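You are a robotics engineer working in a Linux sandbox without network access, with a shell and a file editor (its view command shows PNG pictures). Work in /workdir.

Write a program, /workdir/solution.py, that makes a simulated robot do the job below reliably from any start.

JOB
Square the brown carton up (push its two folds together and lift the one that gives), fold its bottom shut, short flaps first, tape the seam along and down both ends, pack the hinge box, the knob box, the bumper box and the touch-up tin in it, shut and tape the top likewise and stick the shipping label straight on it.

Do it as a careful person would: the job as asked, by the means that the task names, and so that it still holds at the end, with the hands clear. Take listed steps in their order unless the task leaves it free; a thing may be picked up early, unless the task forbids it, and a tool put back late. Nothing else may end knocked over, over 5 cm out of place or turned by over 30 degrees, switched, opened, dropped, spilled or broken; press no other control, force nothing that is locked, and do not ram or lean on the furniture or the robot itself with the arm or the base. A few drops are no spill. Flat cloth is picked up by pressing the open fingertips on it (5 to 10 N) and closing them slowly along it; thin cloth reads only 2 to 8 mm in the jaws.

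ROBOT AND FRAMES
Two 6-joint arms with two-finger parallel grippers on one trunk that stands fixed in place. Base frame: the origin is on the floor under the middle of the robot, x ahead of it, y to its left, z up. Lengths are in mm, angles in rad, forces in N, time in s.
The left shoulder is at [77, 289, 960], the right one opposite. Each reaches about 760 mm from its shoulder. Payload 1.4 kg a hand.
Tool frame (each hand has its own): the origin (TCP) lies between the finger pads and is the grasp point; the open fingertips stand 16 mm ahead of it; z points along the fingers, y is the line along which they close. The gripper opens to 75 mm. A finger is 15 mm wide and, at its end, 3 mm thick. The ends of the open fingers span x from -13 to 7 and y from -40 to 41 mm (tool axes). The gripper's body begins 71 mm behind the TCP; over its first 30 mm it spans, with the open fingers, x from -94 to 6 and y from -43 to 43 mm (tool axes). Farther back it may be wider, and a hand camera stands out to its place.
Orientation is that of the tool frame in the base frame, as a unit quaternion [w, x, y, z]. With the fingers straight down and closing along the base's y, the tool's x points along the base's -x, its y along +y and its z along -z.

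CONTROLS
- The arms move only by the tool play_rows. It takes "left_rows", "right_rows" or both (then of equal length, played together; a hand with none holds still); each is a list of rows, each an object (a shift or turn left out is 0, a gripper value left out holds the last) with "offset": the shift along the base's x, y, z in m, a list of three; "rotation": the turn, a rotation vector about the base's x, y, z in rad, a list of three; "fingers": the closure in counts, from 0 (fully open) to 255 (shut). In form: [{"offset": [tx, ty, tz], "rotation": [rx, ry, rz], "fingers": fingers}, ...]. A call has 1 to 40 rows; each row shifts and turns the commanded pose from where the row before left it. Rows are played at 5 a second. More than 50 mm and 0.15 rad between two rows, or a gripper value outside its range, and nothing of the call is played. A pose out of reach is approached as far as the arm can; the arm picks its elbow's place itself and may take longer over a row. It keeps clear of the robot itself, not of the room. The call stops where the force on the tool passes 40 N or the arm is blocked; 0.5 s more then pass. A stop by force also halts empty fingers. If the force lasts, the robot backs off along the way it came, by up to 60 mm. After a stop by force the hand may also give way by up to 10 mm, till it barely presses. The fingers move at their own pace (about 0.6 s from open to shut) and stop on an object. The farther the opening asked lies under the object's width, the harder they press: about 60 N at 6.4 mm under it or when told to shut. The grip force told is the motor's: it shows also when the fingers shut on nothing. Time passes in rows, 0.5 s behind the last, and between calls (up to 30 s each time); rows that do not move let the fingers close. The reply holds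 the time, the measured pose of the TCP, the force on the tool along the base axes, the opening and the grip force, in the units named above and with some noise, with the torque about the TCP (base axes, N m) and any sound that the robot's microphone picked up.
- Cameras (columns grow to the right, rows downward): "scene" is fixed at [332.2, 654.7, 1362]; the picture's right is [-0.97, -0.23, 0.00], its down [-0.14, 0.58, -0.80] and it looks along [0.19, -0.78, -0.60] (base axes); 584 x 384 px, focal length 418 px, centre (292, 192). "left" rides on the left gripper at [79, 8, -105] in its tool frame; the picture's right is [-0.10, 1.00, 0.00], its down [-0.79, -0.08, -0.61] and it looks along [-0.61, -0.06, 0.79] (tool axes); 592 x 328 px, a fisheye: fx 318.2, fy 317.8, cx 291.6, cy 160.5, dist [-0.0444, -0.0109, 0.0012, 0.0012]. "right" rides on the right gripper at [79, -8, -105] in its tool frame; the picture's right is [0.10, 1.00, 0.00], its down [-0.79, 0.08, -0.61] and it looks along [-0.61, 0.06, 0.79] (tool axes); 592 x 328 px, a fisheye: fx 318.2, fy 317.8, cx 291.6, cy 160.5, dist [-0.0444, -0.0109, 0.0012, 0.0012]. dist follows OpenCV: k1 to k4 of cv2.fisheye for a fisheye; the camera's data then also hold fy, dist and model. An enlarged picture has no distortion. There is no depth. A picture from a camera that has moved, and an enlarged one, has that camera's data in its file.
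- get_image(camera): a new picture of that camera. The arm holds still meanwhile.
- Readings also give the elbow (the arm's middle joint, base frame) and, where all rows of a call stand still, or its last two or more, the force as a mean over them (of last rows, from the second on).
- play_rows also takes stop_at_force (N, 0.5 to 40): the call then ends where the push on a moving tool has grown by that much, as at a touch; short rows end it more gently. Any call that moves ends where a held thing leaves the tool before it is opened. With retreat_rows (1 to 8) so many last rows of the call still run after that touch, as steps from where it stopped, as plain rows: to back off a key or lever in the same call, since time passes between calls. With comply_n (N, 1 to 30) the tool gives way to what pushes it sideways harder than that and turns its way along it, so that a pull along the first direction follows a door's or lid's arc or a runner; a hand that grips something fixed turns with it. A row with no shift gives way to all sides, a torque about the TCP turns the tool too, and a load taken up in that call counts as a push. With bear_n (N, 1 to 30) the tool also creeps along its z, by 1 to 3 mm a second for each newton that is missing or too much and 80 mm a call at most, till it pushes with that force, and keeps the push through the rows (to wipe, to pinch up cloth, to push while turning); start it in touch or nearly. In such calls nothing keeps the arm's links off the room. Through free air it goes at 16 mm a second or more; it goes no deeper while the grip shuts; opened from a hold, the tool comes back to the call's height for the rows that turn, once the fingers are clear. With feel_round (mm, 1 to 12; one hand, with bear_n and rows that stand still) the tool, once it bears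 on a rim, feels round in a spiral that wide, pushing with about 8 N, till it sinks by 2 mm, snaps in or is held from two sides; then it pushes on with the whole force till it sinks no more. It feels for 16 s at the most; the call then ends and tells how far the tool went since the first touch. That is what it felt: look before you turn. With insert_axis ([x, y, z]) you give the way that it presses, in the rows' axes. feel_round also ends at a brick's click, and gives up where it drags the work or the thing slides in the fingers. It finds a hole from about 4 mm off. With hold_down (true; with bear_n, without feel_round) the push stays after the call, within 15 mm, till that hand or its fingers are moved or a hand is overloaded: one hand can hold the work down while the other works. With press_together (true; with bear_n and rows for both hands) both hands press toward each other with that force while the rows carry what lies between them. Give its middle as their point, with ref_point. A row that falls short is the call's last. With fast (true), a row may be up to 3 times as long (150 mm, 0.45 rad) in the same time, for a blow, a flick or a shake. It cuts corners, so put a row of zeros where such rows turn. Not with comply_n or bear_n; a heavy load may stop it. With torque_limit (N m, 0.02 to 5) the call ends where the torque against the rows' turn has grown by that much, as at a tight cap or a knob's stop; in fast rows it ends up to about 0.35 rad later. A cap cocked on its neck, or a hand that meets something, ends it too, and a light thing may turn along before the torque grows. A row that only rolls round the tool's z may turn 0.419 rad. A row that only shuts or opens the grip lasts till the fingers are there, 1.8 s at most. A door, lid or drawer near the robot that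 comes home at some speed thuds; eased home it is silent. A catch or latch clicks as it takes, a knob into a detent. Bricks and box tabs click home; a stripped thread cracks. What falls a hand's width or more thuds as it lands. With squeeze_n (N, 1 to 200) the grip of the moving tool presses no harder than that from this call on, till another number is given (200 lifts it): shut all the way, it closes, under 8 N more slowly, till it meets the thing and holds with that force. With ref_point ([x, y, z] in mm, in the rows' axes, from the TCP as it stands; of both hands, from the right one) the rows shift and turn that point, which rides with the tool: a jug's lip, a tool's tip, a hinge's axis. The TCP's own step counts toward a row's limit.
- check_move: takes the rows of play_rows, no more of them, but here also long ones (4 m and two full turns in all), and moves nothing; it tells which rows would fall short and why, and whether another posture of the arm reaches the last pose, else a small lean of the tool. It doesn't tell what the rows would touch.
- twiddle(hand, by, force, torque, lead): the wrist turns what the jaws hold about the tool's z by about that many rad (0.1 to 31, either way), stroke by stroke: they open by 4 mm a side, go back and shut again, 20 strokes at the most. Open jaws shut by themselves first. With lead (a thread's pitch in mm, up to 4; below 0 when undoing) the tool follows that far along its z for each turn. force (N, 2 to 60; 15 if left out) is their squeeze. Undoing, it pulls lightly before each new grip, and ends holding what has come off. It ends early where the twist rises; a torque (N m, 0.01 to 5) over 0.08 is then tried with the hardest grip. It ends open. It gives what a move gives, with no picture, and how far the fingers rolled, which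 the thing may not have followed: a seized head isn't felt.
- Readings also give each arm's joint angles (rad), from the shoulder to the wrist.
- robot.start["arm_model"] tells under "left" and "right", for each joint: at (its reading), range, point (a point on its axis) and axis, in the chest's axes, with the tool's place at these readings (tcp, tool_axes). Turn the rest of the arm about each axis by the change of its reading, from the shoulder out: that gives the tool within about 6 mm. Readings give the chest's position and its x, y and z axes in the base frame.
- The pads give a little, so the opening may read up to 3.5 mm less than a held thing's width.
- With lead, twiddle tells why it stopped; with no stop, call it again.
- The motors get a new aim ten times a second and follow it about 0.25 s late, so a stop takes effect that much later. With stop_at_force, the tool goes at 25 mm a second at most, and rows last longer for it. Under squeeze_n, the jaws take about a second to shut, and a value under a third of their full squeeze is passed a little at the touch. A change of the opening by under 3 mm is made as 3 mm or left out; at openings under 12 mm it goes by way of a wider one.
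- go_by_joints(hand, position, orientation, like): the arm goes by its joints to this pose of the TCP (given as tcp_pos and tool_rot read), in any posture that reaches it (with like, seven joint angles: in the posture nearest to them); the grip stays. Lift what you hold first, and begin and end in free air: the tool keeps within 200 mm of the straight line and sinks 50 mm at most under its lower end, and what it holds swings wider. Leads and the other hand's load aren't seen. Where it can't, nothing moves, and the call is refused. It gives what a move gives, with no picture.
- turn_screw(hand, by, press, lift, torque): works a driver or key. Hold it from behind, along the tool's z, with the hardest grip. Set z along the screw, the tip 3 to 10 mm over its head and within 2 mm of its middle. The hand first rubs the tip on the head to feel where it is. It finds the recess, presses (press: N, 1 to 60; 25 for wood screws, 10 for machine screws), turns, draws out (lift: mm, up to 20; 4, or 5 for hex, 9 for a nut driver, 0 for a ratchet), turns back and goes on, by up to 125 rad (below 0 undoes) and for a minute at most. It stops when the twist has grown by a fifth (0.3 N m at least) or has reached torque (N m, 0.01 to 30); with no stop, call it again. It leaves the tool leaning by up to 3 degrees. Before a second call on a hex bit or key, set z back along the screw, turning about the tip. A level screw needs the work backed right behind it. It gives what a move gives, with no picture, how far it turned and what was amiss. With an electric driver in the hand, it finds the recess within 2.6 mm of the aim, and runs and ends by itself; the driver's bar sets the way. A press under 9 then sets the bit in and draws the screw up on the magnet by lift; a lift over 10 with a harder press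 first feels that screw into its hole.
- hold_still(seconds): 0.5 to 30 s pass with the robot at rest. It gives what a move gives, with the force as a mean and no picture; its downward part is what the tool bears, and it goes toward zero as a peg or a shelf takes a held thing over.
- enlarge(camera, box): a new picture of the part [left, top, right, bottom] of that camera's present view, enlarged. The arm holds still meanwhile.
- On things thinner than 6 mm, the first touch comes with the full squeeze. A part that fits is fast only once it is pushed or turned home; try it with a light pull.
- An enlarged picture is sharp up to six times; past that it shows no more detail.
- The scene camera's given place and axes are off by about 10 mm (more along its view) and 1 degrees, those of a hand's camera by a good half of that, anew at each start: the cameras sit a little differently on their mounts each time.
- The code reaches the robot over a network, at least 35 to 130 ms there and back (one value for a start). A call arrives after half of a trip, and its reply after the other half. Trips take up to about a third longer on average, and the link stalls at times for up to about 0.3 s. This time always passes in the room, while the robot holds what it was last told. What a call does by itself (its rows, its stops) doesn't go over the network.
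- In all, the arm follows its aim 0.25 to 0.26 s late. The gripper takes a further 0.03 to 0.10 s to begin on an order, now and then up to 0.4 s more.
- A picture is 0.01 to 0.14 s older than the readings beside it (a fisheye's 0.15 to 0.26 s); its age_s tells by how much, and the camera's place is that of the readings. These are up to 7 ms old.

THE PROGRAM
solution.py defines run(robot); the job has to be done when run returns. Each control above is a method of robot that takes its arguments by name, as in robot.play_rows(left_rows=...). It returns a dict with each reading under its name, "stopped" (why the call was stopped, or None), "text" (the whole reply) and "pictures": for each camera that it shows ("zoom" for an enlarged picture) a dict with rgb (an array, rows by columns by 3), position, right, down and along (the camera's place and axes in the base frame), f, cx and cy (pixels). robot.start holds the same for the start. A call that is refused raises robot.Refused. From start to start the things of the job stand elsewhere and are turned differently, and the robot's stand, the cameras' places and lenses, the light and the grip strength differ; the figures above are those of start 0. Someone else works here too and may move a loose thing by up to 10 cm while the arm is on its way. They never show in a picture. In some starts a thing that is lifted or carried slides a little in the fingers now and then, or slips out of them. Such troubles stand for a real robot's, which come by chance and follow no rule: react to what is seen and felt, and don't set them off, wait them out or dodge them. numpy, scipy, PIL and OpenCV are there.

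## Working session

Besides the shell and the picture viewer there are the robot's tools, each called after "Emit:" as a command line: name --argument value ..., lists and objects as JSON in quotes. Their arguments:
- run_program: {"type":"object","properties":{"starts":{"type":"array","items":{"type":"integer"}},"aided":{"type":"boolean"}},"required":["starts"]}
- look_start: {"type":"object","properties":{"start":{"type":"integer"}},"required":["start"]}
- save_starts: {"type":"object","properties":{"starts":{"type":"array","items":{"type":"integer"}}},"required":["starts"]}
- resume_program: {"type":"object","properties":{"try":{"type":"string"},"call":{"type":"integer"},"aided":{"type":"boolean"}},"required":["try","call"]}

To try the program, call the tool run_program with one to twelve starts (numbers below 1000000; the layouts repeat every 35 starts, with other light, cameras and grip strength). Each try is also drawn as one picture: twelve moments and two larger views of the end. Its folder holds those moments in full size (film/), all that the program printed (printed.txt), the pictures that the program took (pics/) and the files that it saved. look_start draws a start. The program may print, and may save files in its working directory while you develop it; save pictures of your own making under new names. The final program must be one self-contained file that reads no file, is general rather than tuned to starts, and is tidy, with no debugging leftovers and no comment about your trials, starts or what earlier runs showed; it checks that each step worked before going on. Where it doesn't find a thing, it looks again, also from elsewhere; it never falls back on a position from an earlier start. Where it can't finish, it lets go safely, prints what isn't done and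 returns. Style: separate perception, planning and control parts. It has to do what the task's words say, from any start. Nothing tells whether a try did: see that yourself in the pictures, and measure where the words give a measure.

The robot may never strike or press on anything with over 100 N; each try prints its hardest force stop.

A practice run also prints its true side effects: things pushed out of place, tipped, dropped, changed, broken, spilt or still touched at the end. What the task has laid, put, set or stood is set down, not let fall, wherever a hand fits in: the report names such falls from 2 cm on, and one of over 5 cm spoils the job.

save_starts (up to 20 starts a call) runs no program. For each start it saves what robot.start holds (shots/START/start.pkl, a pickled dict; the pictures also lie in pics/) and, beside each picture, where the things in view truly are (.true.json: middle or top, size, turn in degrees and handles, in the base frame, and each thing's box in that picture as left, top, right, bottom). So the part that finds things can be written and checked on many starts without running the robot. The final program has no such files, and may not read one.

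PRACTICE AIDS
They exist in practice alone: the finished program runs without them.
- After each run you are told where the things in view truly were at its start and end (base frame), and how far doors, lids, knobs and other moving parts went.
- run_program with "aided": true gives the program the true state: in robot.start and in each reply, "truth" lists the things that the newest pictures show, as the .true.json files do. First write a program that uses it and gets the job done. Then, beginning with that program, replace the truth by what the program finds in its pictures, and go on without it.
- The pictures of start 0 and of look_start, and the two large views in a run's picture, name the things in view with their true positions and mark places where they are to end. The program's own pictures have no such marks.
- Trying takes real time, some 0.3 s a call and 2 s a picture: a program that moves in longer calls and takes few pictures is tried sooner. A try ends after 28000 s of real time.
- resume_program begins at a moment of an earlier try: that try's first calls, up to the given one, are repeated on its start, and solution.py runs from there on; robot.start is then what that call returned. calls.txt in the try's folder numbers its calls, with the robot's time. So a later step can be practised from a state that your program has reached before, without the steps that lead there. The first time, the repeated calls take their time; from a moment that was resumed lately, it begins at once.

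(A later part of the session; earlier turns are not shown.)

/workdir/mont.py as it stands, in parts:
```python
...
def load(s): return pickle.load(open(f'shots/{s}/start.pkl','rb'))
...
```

View /workdir/v/m0.png

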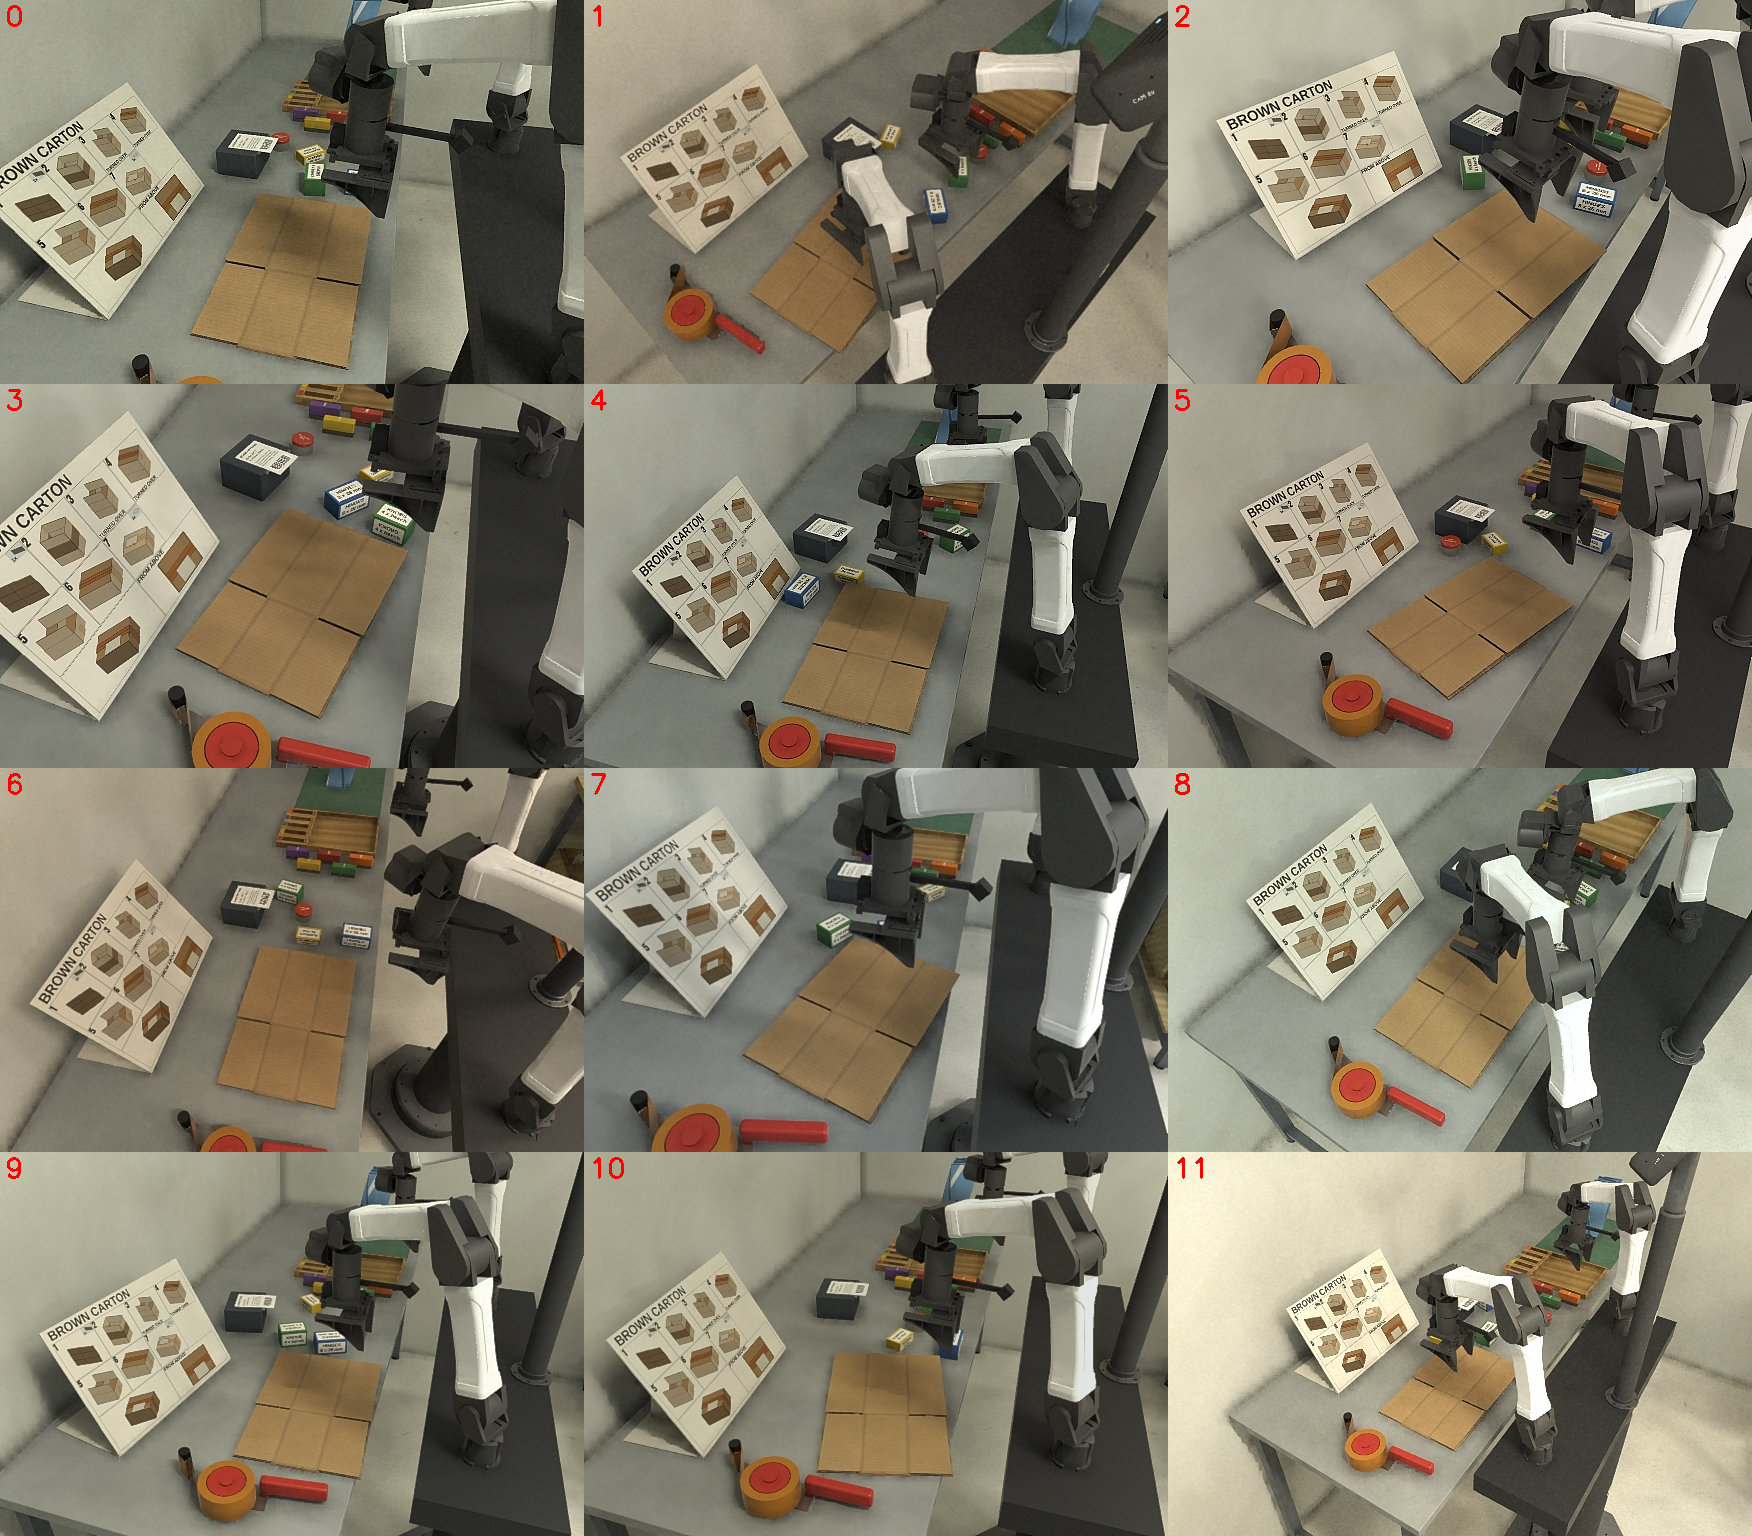

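View /workdir/v/m1.png

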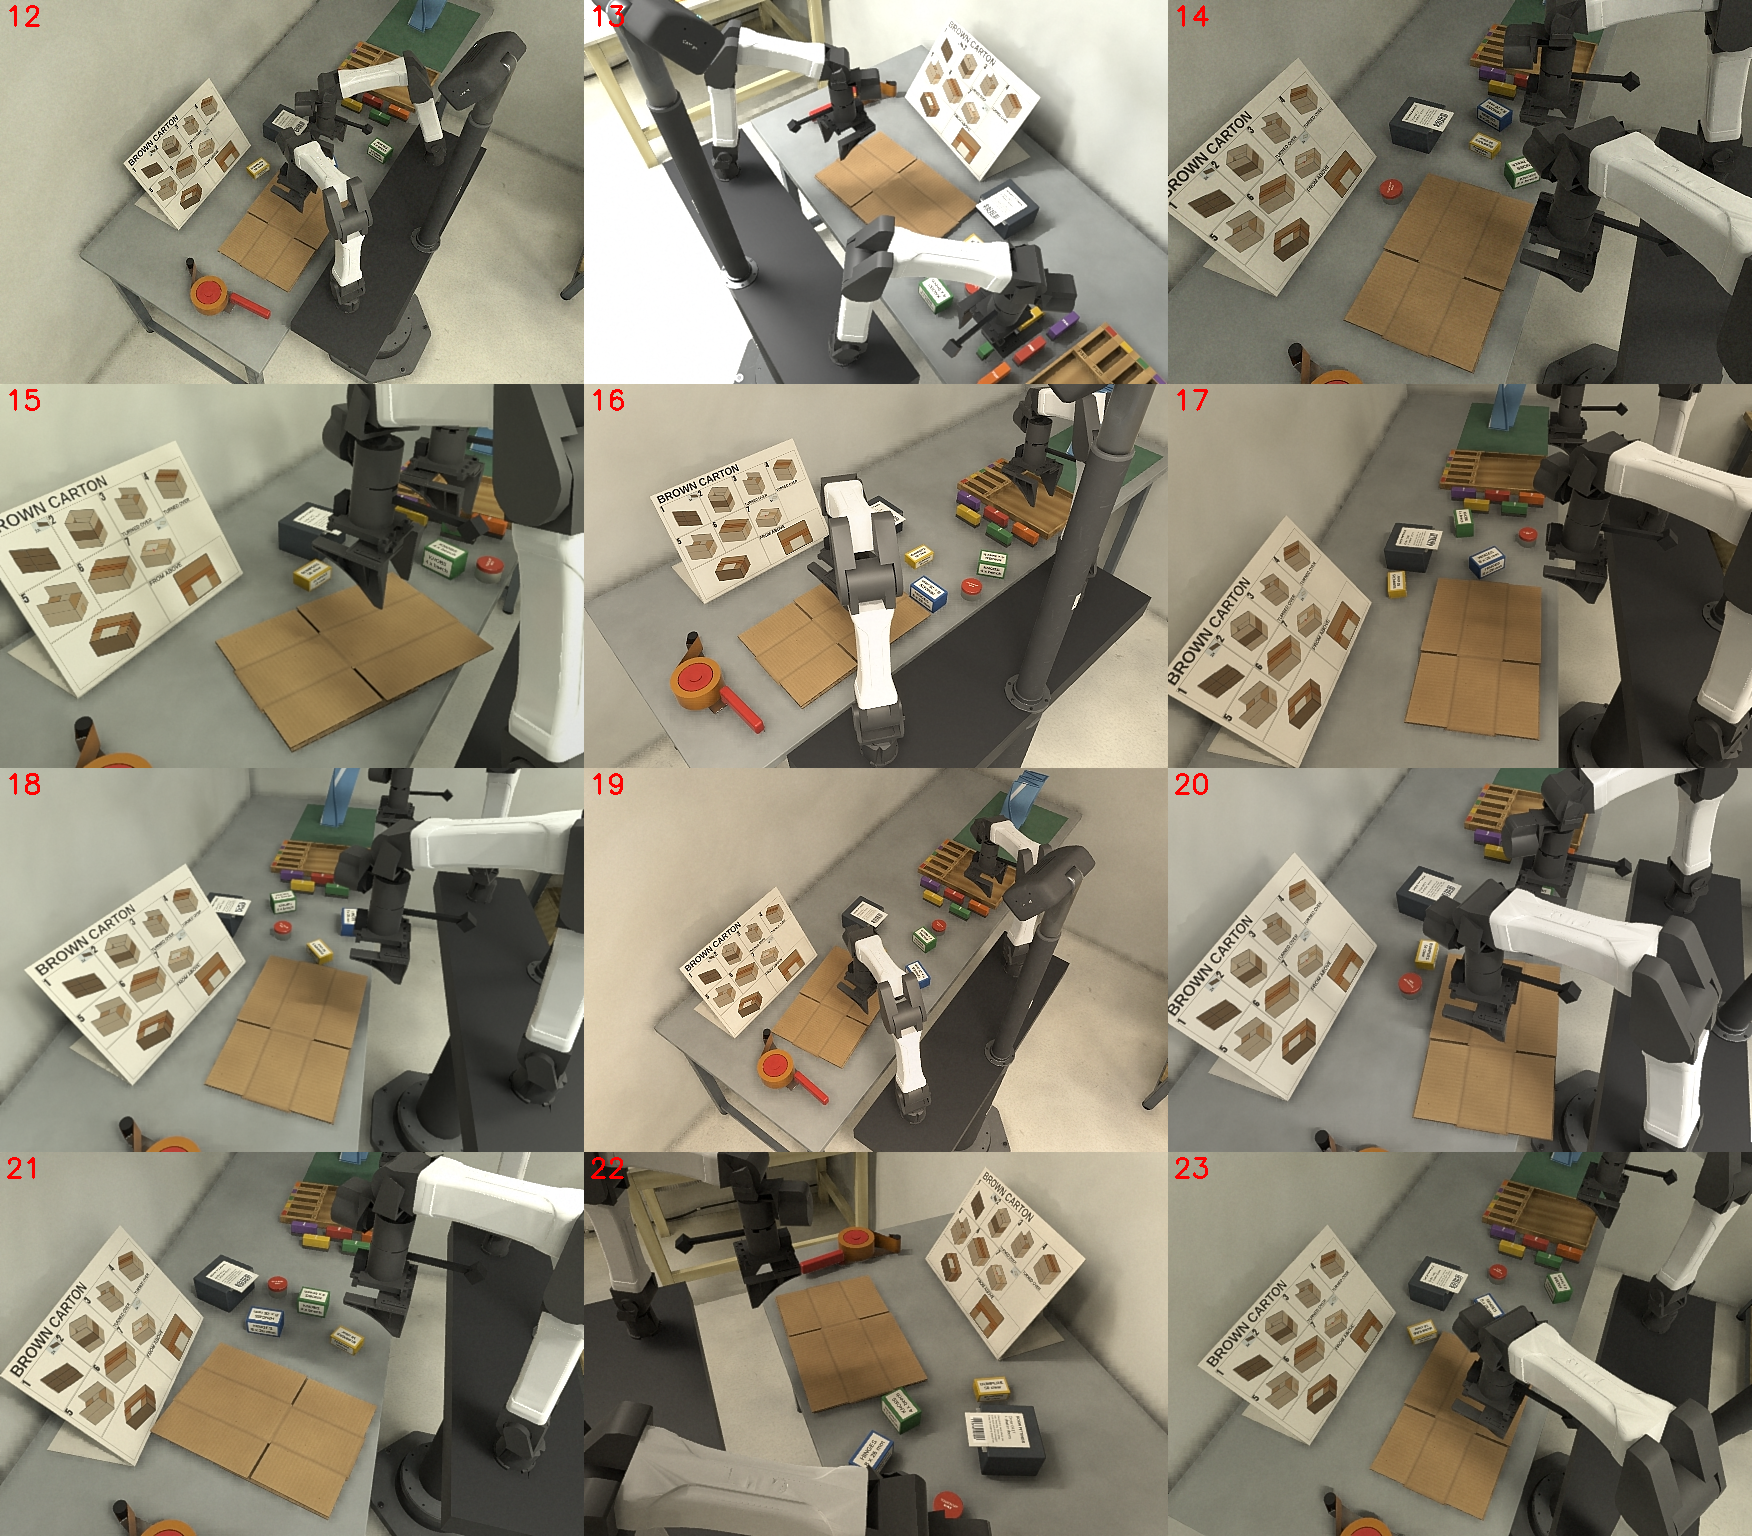

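View /workdir/v/m2.png

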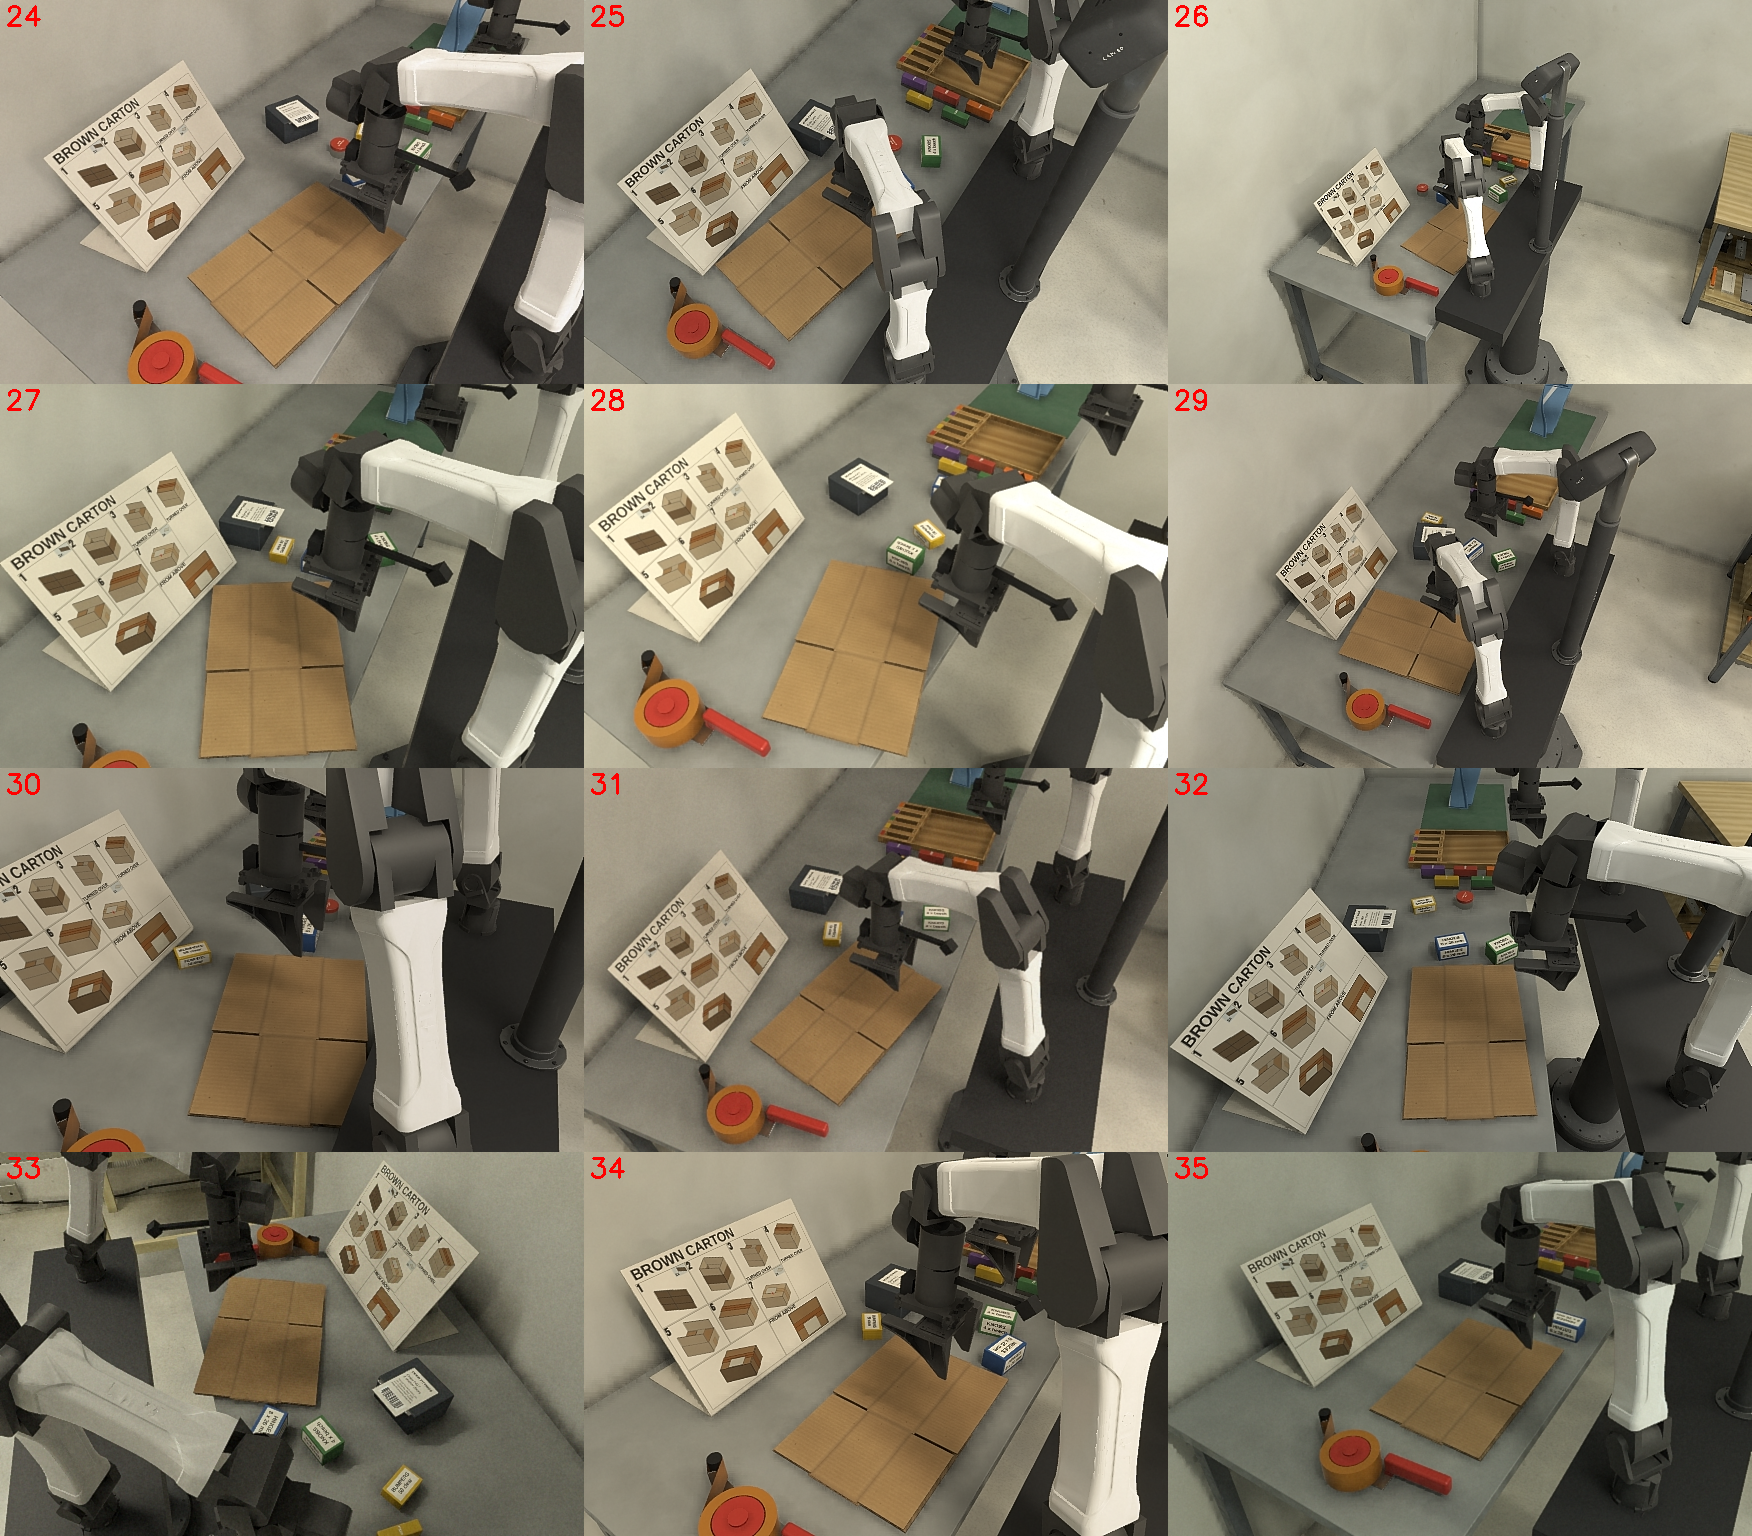

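```bash
cd /workdir; pip list 2>/dev/null | head -50; cat > solution.py <<'E'
import numpy as np, json
def run(robot):
    print([a for a in dir(robot) if not a.startswith('_')])
    print(json.dumps(robot.start.get('truth')))
    for box in ([50,100,260,300],[140,300,290,384],[90,100,210,200],[50,160,170,260],[130,140,250,240],[100,200,220,300]):
        r=robot.enlarge(camera='scene',box=box)
        print(r.keys(), r['text'][:300], {k:(v if k!='rgb' else v.shape) for k,v in r['pictures']['zoom'].items()})
E
python3 - <<'E'
import json,glob
for s in (8,12,20,26,21):
    T={}
    for f in glob.glob(f'/workdir/shots/{s}/pics/*.true.json'):
        for t in json.load(open(f))['things']: T[t['name']]=t
    for n in T:
        if 'tape' in n or 'feeder' in n or 'label' in n or (s==8 and 'carton' in n): print(s,T[n])
E
```

```text
8 {'name': 'brown carton', 'centre': [425.0, 155.0, 742.0], 'size': [240.0, 101.0, 4.0], 'yaw': -90.0, 'tilt': 0, 'foot_top_z': [740.0, 743.0]}
8 {'name': 'brown carton inside', 'top': [380.0, 155.0, 828.0], 'size': [228.0, 158.0], 'yaw': -90.0}
8 {'name': 'shipping label', 'centre': [615.0, -260.0, 815.0], 'size': [76.0, 114.0, 0.0], 'yaw': -90.0, 'tilt': 0, 'foot_top_z': [814.0, 816.0], 'box': [59, 242, 79, 261]}
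8 {'name': 'brown carton front bottom flap', 'centre': [331.0, 155.0, 742.0], 'handles': [[296.0, 194.0, 742.0]], 'moves': 'turns', 'axis': [0.0, 1.0, 0.0], 'pivot': [374.0, 155.0, 742.0], 'now': 0.0, 'shut_open': [90.0, 0.0], 'box': [214, -23, 455, 78]}
8 {'name': 'brown carton left bottom flap', 'centre': [335.0, 190.0, 749.0], 'handles': [[300.0, 163.0, 750.0]], 'moves': 'turns', 'axis': [0.0, -1.0, 0.03], 'pivot': [378.0, 190.0, 749.0], 'now': 0.0, 'shut_open': [90.0, 0.0], 'box': [290, -23, 456, 84]}
8 {'name': 'brown carton back bottom flap', 'centre': [331.0, -15.0, 752.0], 'handles': [[296.0, -54.0, 752.0]], 'moves': 'turns', 'axis': [0.0, -1.0, 0.0], 'pivot': [374.0, -15.0, 752.0], 'now': 0.0, 'shut_open': [90.0, 0.0], 'box': [71, -9, 293, 109]}
8 {'name': 'brown carton left wall', 'centre': [425.0, 190.0, 749.0], 'moves': 'turns', 'axis': [-1.0, 0.0, 0.0], 'pivot': [425.0, 105.0, 750.0], 'now': 2.0, 'shut_open': [90.0, 0.0], 'box': [296, 54, 447, 150]}
8 {'name': 'brown carton back wall', 'centre': [425.0, -15.0, 752.0], 'moves': 'turns', 'axis': [-1.0, 0.0, 0.0], 'pivot': [425.0, -135.0, 750.0], 'now': 178.0, 'shut_open': [90.0, 0.0], 'box': [97, 70, 306, 175]}
8 {'name': 'brown carton front top flap', 'centre': [519.0, 155.0, 742.0], 'handles': [[554.0, 155.0, 742.0]], 'moves': 'turns', 'axis': [0.0, -1.0, 0.0], 'pivot': [476.0, 155.0, 742.0], 'now': 0.0, 'shut_open': [90.0, 0.0], 'box': [301, 149, 311, 200]}
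8 {'name': 'brown carton left top flap', 'centre': [515.0, 190.0, 749.0], 'handles': [[550.0, 190.0, 749.0]], 'moves': 'turns', 'axis': [0.0, 1.0, -0.03], 'pivot': [472.0, 190.0, 749.0], 'now': 0.0, 'shut_open': [90.0, 0.0], 'box': [306, 131, 432, 203]}
8 {'name': 'brown carton back top flap', 'centre': [519.0, -15.0, 752.0], 'handles': [[554.0, -15.0, 752.0]], 'moves': 'turns', 'axis': [0.0, 1.0, 0.0], 'pivot': [476.0, -15.0, 752.0], 'now': 0.0, 'shut_open': [90.0, 0.0], 'box': [128, 152, 307, 215]}
8 {'name': 'red tape gun', 'centre': [444.0, 402.0, 769.0], 'size': [307.0, 125.0, 58.0], 'yaw': 5.0, 'tilt': 0, 'foot_top_z': [740.0, 798.0], 'handles': [[352.0, 377.0, 769.0]], 'box': [448, -16, 552, 210]}
12 {'name': 'shipping label', 'centre': [565.0, -210.0, 815.0], 'size': [76.0, 114.0, 0.0], 'yaw': -90.0, 'tilt': 0, 'foot_top_z': [814.0, 816.0], 'box': [71, 203, 116, 244]}
12 {'name': 'label feeder', 'centre': [591.0, -210.0, 777.0], 'size': [120.0, 118.0, 75.0], 'yaw': -90.0, 'tilt': 0, 'foot_top_z': [740.0, 815.0], 'box': [71, 183, 146, 252]}
12 {'name': 'red tape gun', 'centre': [394.0, 452.0, 769.0], 'size': [307.0, 125.0, 58.0], 'yaw': 5.0, 'tilt': 0, 'foot_top_z': [740.0, 798.0], 'handles': [[302.0, 427.0, 769.0]], 'box': [446, -42, 578, 196]}
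20 {'name': 'shipping label', 'centre': [641.0, -207.0, 815.0], 'size': [76.0, 114.0, 0.0], 'yaw': -98.0, 'tilt': 0, 'foot_top_z': [814.0, 816.0], 'box': [54, 237, 108, 283]}
20 {'name': 'red tape gun', 'centre': [468.0, 454.0, 769.0], 'size': [307.0, 125.0, 58.0], 'yaw': 12.0, 'tilt': 0, 'foot_top_z': [740.0, 798.0], 'handles': [[380.0, 417.0, 769.0]], 'box': [441, 2, 537, 216]}
26 {'name': 'shipping label', 'centre': [481.0, -411.0, 815.0], 'size': [76.0, 114.0, 0.0], 'yaw': -62.0, 'tilt': 0, 'foot_top_z': [814.0, 816.0], 'box': [36, 207, 101, 266]}
26 {'name': 'label feeder', 'centre': [503.0, -399.0, 777.0], 'size': [120.0, 118.0, 75.0], 'yaw': -62.0, 'tilt': 0, 'foot_top_z': [740.0, 815.0], 'box': [42, 184, 131, 280]}
21 {'name': 'shipping label', 'centre': [709.0, -84.0, 815.0], 'size': [76.0, 114.0, 0.0], 'yaw': -108.0, 'tilt': 0, 'foot_top_z': [814.0, 816.0]}
```

Emit:
run_program --starts '[9]' --aided true

```text
start 9: the program ran to its end; ended at 0 s after 6 calls; force stops 0; side effects: none; picture: runs/004_start9/film.png
truly, at the start (base frame, mm): brown carton middle [413.0, 203.0, 742.0], turned -86.0 degrees; hinge box middle [447.0, -140.0, 762.0], turned 25.0 degrees; brown carton inside top [368.0, 200.0, 828.0], turned -86.0 degrees; knob box middle [557.0, -145.0, 765.0], turned 28.0 degrees; bumper box middle [562.0, -360.0, 754.0], turned -42.0 degrees; touch-up tin middle [389.0, -241.0, 758.0], turned 142.0 degrees; shipping label middle [693.0, -214.0, 815.0], turned -76.0 degrees; brown carton back bottom flap middle [330.0, 27.0, 752.0], turned to 0.0 degrees (shut 90.0, open 0.0); orange profile block middle [370.0, -508.0, 761.0], turned -90.0 degrees; brown carton front bottom flap middle [319.0, 197.0, 742.0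], turned to 0.0 degrees (shut 90.0, open 0.0); brown carton left bottom flap middle [321.0, 232.0, 749.0], turned to 0.0 degrees (shut 90.0, open 0.0); green profile block middle [420.0, -450.0, 761.0], turned -90.0 degrees; brown carton right bottom flap middle [336.0, -7.0, 745.0], turned to -0.0 degrees (shut 90.0, open 0.0); brown carton back wall middle [424.0, 34.0, 752.0], turned to 178.0 degrees (shut 90.0, open 0.0); brown carton left wall middle [410.0, 238.0, 749.0], turned to 2.0 degrees (shut 90.0, open 0.0); brown carton right wall middle [426.0, -2.0, 745.0], turned to 2.0 degrees (shut 90.0, open 0.0)
truly, at the end (base frame, mm): brown carton middle [413.0, 203.0, 742.0], turned -86.0 degrees; hinge box middle [447.0, -140.0, 762.0], turned 25.0 degrees; brown carton inside top [368.0, 200.0, 828.0], turned -86.0 degrees; knob box middle [557.0, -145.0, 765.0], turned 28.0 degrees; bumper box middle [562.0, -360.0, 754.0], turned -42.0 degrees; touch-up tin middle [389.0, -241.0, 758.0], turned 142.0 degrees; shipping label middle [693.0, -214.0, 815.0], turned -76.0 degrees; brown carton back bottom flap middle [330.0, 27.0, 752.0], turned to 0.0 degrees (shut 90.0, open 0.0); orange profile block middle [370.0, -508.0, 761.0], turned -90.0 degrees; brown carton front bottom flap middle [319.0, 197.0, 742.0], turned to 0.0 degrees (shut 90.0, open 0.0); brown carton left bottom flap middle [321.0, 232.0, 749.0], turned to 0.0 degrees (shut 90.0, open 0.0); green profile block middle [420.0, -450.0, 761.0], turned -90.0 degrees; brown carton right bottom flap middle [336.0, -7.0, 745.0], turned to -0.0 degrees (shut 90.0, open 0.0); brown carton back wall middle [424.0, 34.0, 752.0], turned to 178.0 degrees (shut 90.0, open 0.0); brown carton left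 wall middle [410.0, 238.0, 749.0], turned to 2.0 degrees (shut 90.0, open 0.0); brown carton right wall middle [426.0, -2.0, 745.0], turned to 2.0 degrees (shut 90.0, open 0.0)
truly, parts that move: brown carton back bottom flap turns from 90 (shut) to 0 (open) degrees: 0 at the start, 0 to 0 on the way, 0 at the end; brown carton front bottom flap turns from 90 (shut) to 0 (open) degrees: 0 at the start, 0 to 0 on the way, 0 at the end; brown carton left bottom flap turns from 90 (shut) to 0 (open) degrees: 0 at the start, 0 to 0 on the way, 0 at the end; brown carton right bottom flap turns from 90 (shut) to 0 (open) degrees: -0 at the start, -0 to -0 on the way, -0 at the end; brown carton back wall turns from 90 (shut) to 0 (open) degrees: 178 at the start, 178 to 178 on the way, 178 at the end; brown carton left wall turns from 90 (shut) to 0 (open) degrees: 2 at the start, 2 to 2 on the way, 2 at the end; brown carton right wall turns from 90 (shut) to 0 (open) degrees: 2 at the start, 2 to 2 on the way, 2 at the end
.0], "pivot": [421.0, 83.0, 743.0], "now": 2.0, "shut_open": [90.0, 0.0]}]
dict_keys(['stopped', 'text', '1.92 times; it has an f, cx and cy of its own', 'truth', 'pictures']) 1.92 times; it has an f, cx and cy of its own {'position': array([ 172.3, 1065.7, 1542. ]), 'right': array([-0.9448, -0.3276,  0.    ]), 'down': array([-0.1732,  0.4996, -0.8488]), 'along': array([ 0.278 , -0.8019, -0.5288]), 'f': 1012.8, 'cx': 555.0, 'cy': 176.6, 'age_s': 0.112, 'rgb': (384, 584, 3)}
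dict_keys(['stopped', 'text', '3.89 times; it has an f, cx and cy of its own', 'truth', 'pictures']) 3.89 times; it has an f, cx and cy of its own {'position': array([ 172.3, 1065.7, 1542. ]), 'right': array([-0.9448, -0.3276,  0.    ]), 'down': array([-0.1732,  0.4996, -0.8488]), 'along': array([ 0.278 , -0.8019, -0.5288]), 'f': 2053.8, 'cx': 591.8, 'cy': -363.5, 'age_s': 0.105, 'rgb': (384, 584, 3)}
dict_keys(['stopped', 'text', '3.84 times; it has an f, cx and cy of its own', 'truth', 'pictures']) 3.84 times; it has an f, cx and cy of its own {'position': array([ 172.3, 1065.7, 1542. ]), 'right': array([-0.9448, -0.3276,  0.    ]), 'down': array([-0.1732,  0.4996, -0.8488]), 'along': array([ 0.278 , -0.8019, -0.5288]), 'f': 2025.7, 'cx': 837.3, 'cy': 353.3, 'age_s': 0.098, 'rgb': (384, 584, 3)}
dict_keys(['stopped', 'text', '3.84 times; it has an f, cx and cy of its own', 'truth', 'pictures']) 3.84 times; it has an f, cx and cy of its own {'position': array([ 172.3, 1065.7, 1542. ]), 'right': array([-0.9448, -0.3276,  0.    ]), 'down': array([-0.1732,  0.4996, -0.8488]), 'along': array([ 0.278 , -0.8019, -0.5288]), 'f': 2025.7, 'cx': 990.9, 'cy': 122.9, 'age_s': 0.105, 'rgb': (384, 584, 3)}
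dict_keys(['stopped', 'text', '3.84 times; it has an f, cx and cy of its own', 'truth', 'pictures']) 3.84 times; it has an f, cx and cy of its own {'position': array([ 172.3, 1065.7, 1542. ]), 'right': array([-0.9448, -0.3276,  0.    ]), 'down': array([-0.1732,  0.4996, -0.8488]), 'along': array([ 0.278 , -0.8019, -0.5288]), 'f': 2025.7, 'cx': 683.7, 'cy': 199.7, 'age_s': 0.122, 'rgb': (384, 584, 3)}
dict_keys(['stopped', 'text', '3.84 times; it has an f, cx and cy of its own', 'truth', 'pictures']) 3.84 times; it has an f, cx and cy of its own {'position': array([ 172.3, 1065.7, 1542. ]), 'right': array([-0.9448, -0.3276,  0.    ]), 'down': array([-0.1732,  0.4996, -0.8488]), 'along': array([ 0.278 , -0.8019, -0.5288]), 'f': 2025.7, 'cx': 798.9, 'cy': -30.7, 'age_s': 0.105, 'rgb': (384, 584, 3)}
```

```bash
cd /workdir; ls -R runs/004_start9 | head -50; head -c 600 runs/004_start9/printed.txt; cat runs/004_start9/calls.txt; cat > tile.py <<'E'
#!/usr/bin/env python3
# usage: tile.py out cols scale files...
import sys,cv2,numpy as np,os
out,cols,sc=sys.argv[1],int(sys.argv[2]),float(sys.argv[3])
ims=[]
for f in sys.argv[4:]:
    im=cv2.imread(f)
    im=cv2.resize(im,None,fx=sc,fy=sc,interpolation=cv2.INTER_AREA if sc<1 else cv2.INTER_CUBIC)
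    cv2.putText(im,os.path.basename(f)[:-4],(3,14),0,0.5,(0,0,255),1)
    ims.append(im)
h=max(i.shape[0] for i in ims);w=max(i.shape[1] for i in ims)
rows=(len(ims)+cols-1)//cols
M=np.zeros((rows*h,cols*w,3),np.uint8)
for k,i in enumerate(ims):
    r,c=divmod(k,cols);M[r*h:r*h+i.shape[0],c*w:c*w+i.shape[1]]=i
cv2.imwrite(out,M)
E
chmod +x tile.py; ./tile.py v/a.png 3 1 runs/004_start9/pics/*zoom.png; python3 -c "
import importlib
for m in ['mujoco','matplotlib','numba','sklearn','skimage','torch','pybullet']:
    try: importlib.import_module(m); print(m,'ok')
    except Exception as e: print(m,'no')
"; which gcc g++ cc clang
```

```text
runs/004_start9:
calls.txt
film
film.png
pics
printed.txt
solution.py

runs/004_start9/film:
00_0s.png
01_0s.png
02_0s.png
03_0s.png
04_0s.png
05_0s.png
06_0s.png
07_0s.png
08_0s.png
09_0s.png
10_0s.png
11_0s.png

runs/004_start9/pics:
000_left.json
000_left.png
000_right.json
000_right.png
000_scene.json
000_scene.png
001_zoom.json
001_zoom.png
002_zoom.json
002_zoom.png
003_zoom.json
003_zoom.png
004_zoom.json
004_zoom.png
005_zoom.json
005_zoom.png
006_zoom.json
006_zoom.png
['Refused', 'start']
[{"name": "brown carton", "centre": [413.0, 203.0, 742.0], "size": [240.0, 101.0, 4.0], "yaw": -86.0, "tilt": 0, "foot_top_z": [740.0, 743.0]}, {"name": "hinge box", "centre": [447.0, -140.0, 762.0], "size": [85.0, 52.0, 45.0], "yaw": 25.0, "tilt": 0, "foot_top_z": [740.0, 785.0]}, {"name": "brown carton inside", "top": [368.0, 200.0, 828.0], "size": [228.0, 158.0], "yaw": -86.0}, {"name": "knob box", "centre": [557.0, -145.0, 765.0], "size": [75.0, 52.0, 50.0], "yaw": 28.0, "tilt": 0, "foot_top_z": [740.0, 790.0]}, {"name": "bumper box", "centre": [562.0, -360.0, 754.0], 1 0.1 s enlarge
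2 0.1 s enlarge
3 0.2 s enlarge
4 0.2 s enlarge
5 0.3 s enlarge
6 0.3 s enlarge
mujoco ok
matplotlib no
numba no
sklearn no
skimage no
torch no
pybullet nowhich: no gcc in (/usr/local/sbin:/usr/local/bin:/usr/sbin:/usr/bin:/sbin:/bin)
which: no g++ in (/usr/local/sbin:/usr/local/bin:/usr/sbin:/usr/bin:/sbin:/bin)
which: no cc in (/usr/local/sbin:/usr/local/bin:/usr/sbin:/usr/bin:/sbin:/bin)
which: no clang in (/usr/local/sbin:/usr/local/bin:/usr/sbin:/usr/bin:/sbin:/bin)
```

View /workdir/v/a.png

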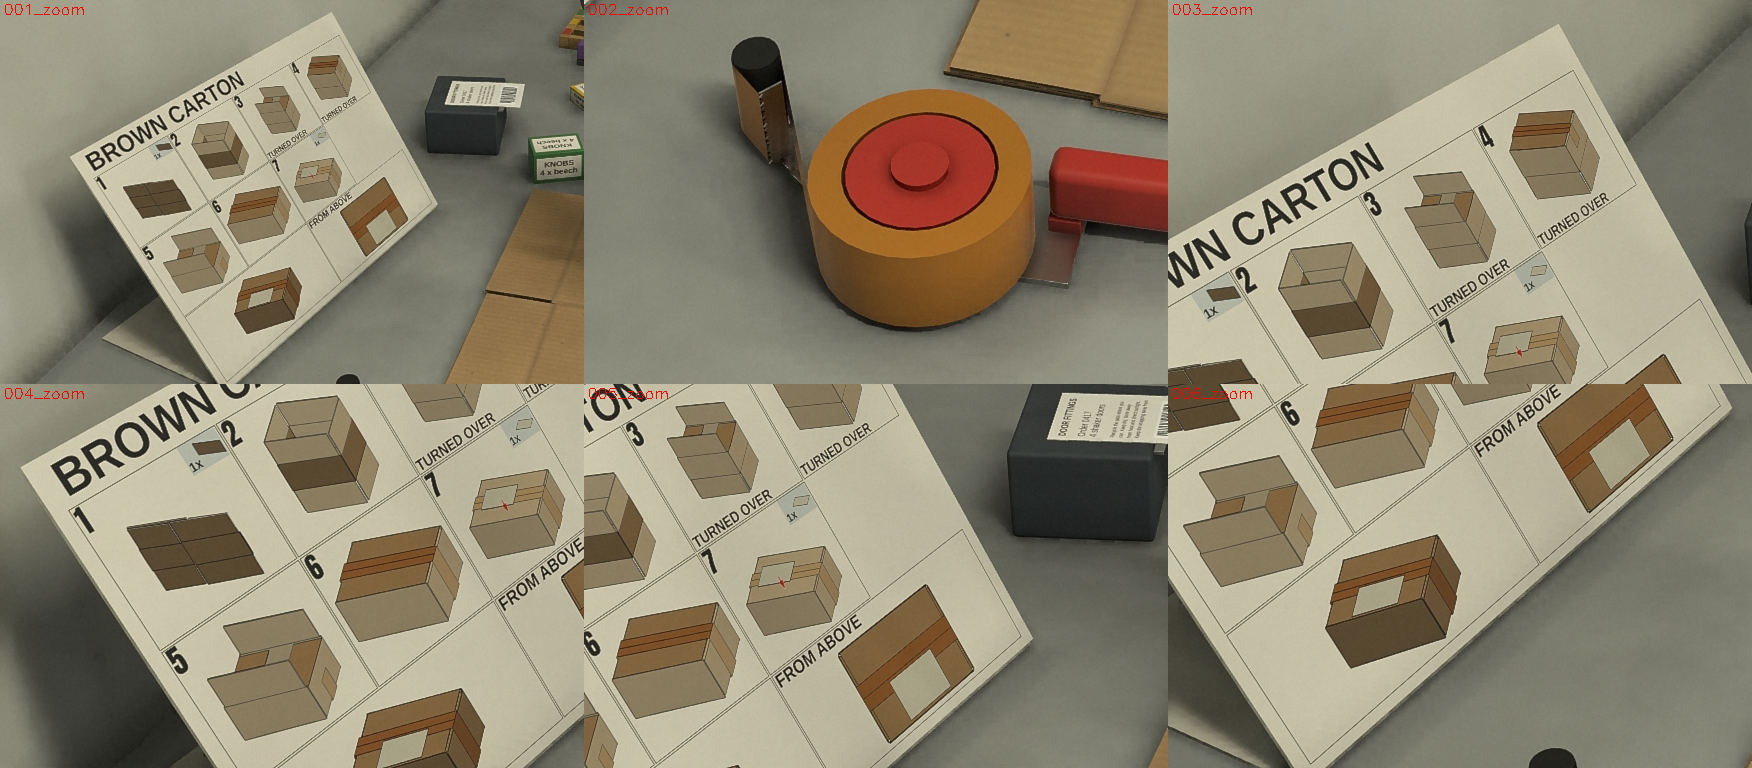

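```bash
mkdir -p /workdir/src /workdir/exp; cd /workdir
cat > exp/lib0.py <<'E'
import numpy as np, json, time, pickle
from scipy.spatial.transform import Rotation as Rot
def quat_R(q): return Rot.from_quat([q[1],q[2],q[3],q[0]]).as_matrix()
def R_quat(R):
    q=Rot.from_matrix(R).as_quat(); return [float(q[3]),float(q[0]),float(q[1]),float(q[2])]
def rv(v): return Rot.from_rotvec(v).as_matrix()
def logR(R): return Rot.from_matrix(R).as_rotvec()
def unit(v):
    v=np.asarray(v,float); return v/np.linalg.norm(v)
def frame(z,y):
    z=unit(z); y=np.asarray(y,float); y=unit(y-z*(y@z)); return np.column_stack([np.cross(y,z),y,z])
DOWN=frame([0,0,-1],[0,1,0])
class B:
    def __init__(s,robot):
        s.r=robot; s.last=robot.start
        s.cp={h:np.array(robot.start[h+'_tcp_pos'],float) for h in('left','right')}
        s.cR={h:quat_R(robot.start[h+'_tool_rot']) for h in('left','right')}
    def p(s,h): return np.array(s.last[h+'_tcp_pos'],float)
    def R(s,h): return quat_R(s.last[h+'_tool_rot'])
    def go(s,step=30,rstep=0.12,tail=0,**tg):
        opts={k:tg.pop(k) for k in list(tg) if k not in('left','right')}
        n=1
        for h,t in tg.items():
            n=max(n,int(np.ceil(np.linalg.norm(np.array(t[0])-s.cp[h])/step)),int(np.ceil(np.linalg.norm(logR(t[1]@s.cR[h].T))/rstep)))
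        rows={}
        for h,t in tg.items():
            row={'offset':((np.array(t[0])-s.cp[h])/n/1000).tolist(),'rotation':(logR(t[1]@s.cR[h].T)/n).tolist()}
            if len(t)>2: row['fingers']=t[2]
            rows[h+'_rows']=[row]*n+[{}]*tail
            s.cp[h]=np.array(t[0],float); s.cR[h]=t[1]
        for i in range(0,n+tail,40):
            t0=time.time()
            s.last=s.r.play_rows(**{k:v[i:i+40] for k,v in rows.items()},**opts)
            for h in tg:
                print(h,'t',s.last['time_s'],'cmd',s.cp[h].round(1),'err',(s.p(h)-s.cp[h]).round(1),np.degrees(logR(s.R(h)@s.cR[h].T)).round(1),'F',s.last[h+'_ft_force'],'w',s.last[h+'_width'],'stop',s.last['stopped'],'real %.1f'%(time.time()-t0))
        return s.last
E
cat > exp/e1.py <<'E'
def run(robot):
    import os
    print(os.getcwd(), os.listdir('.'))
    b=B(robot)
    r=b.go(left=([330,440,960],DOWN),right=([400,-50,900],frame([0,1,-1],[1,0,0])@rv([0,0,np.pi])))
    print(r['text'], list(r['pictures']) if 'pictures' in r else None)
    r=robot.get_image(camera='left'); print(r['text']); print([t for t in r['truth'] if 'gun' in t['name']])
    r=robot.get_image(camera='scene')
    for i in range(3): b.go(left=([330,440,960],DOWN))
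    b.go(left=([420,470,900],rv([0,0.5,0])@DOWN))
    r=robot.get_image(camera='left');print([t for t in r['truth'] if 'gun' in t['name']])
    b.go(left=([500,490,880],rv([0,0.2,0])@DOWN))
    r=robot.get_image(camera='left');print([t for t in r['truth'] if 'gun' in t['name']])
    b.go(left=([560,450,850],rv([0.6,0,0])@rv([0,-0.2,0])@DOWN))
    r=robot.get_image(camera='left');print([t for t in r['truth'] if 'gun' in t['name']])
    b.go(left=([330,440,1000],DOWN),right=([450,150,900],frame([0,1,-0.01],[-1,0,0])))
    r=robot.get_image(camera='scene')
    r=robot.get_image(camera='right')
    print(robot.check_move(left_rows=[{'offset':[0.5,0,0]}])['text'])
E
cat exp/lib0.py exp/e1.py > solution.py
```

```text
(no output)
```

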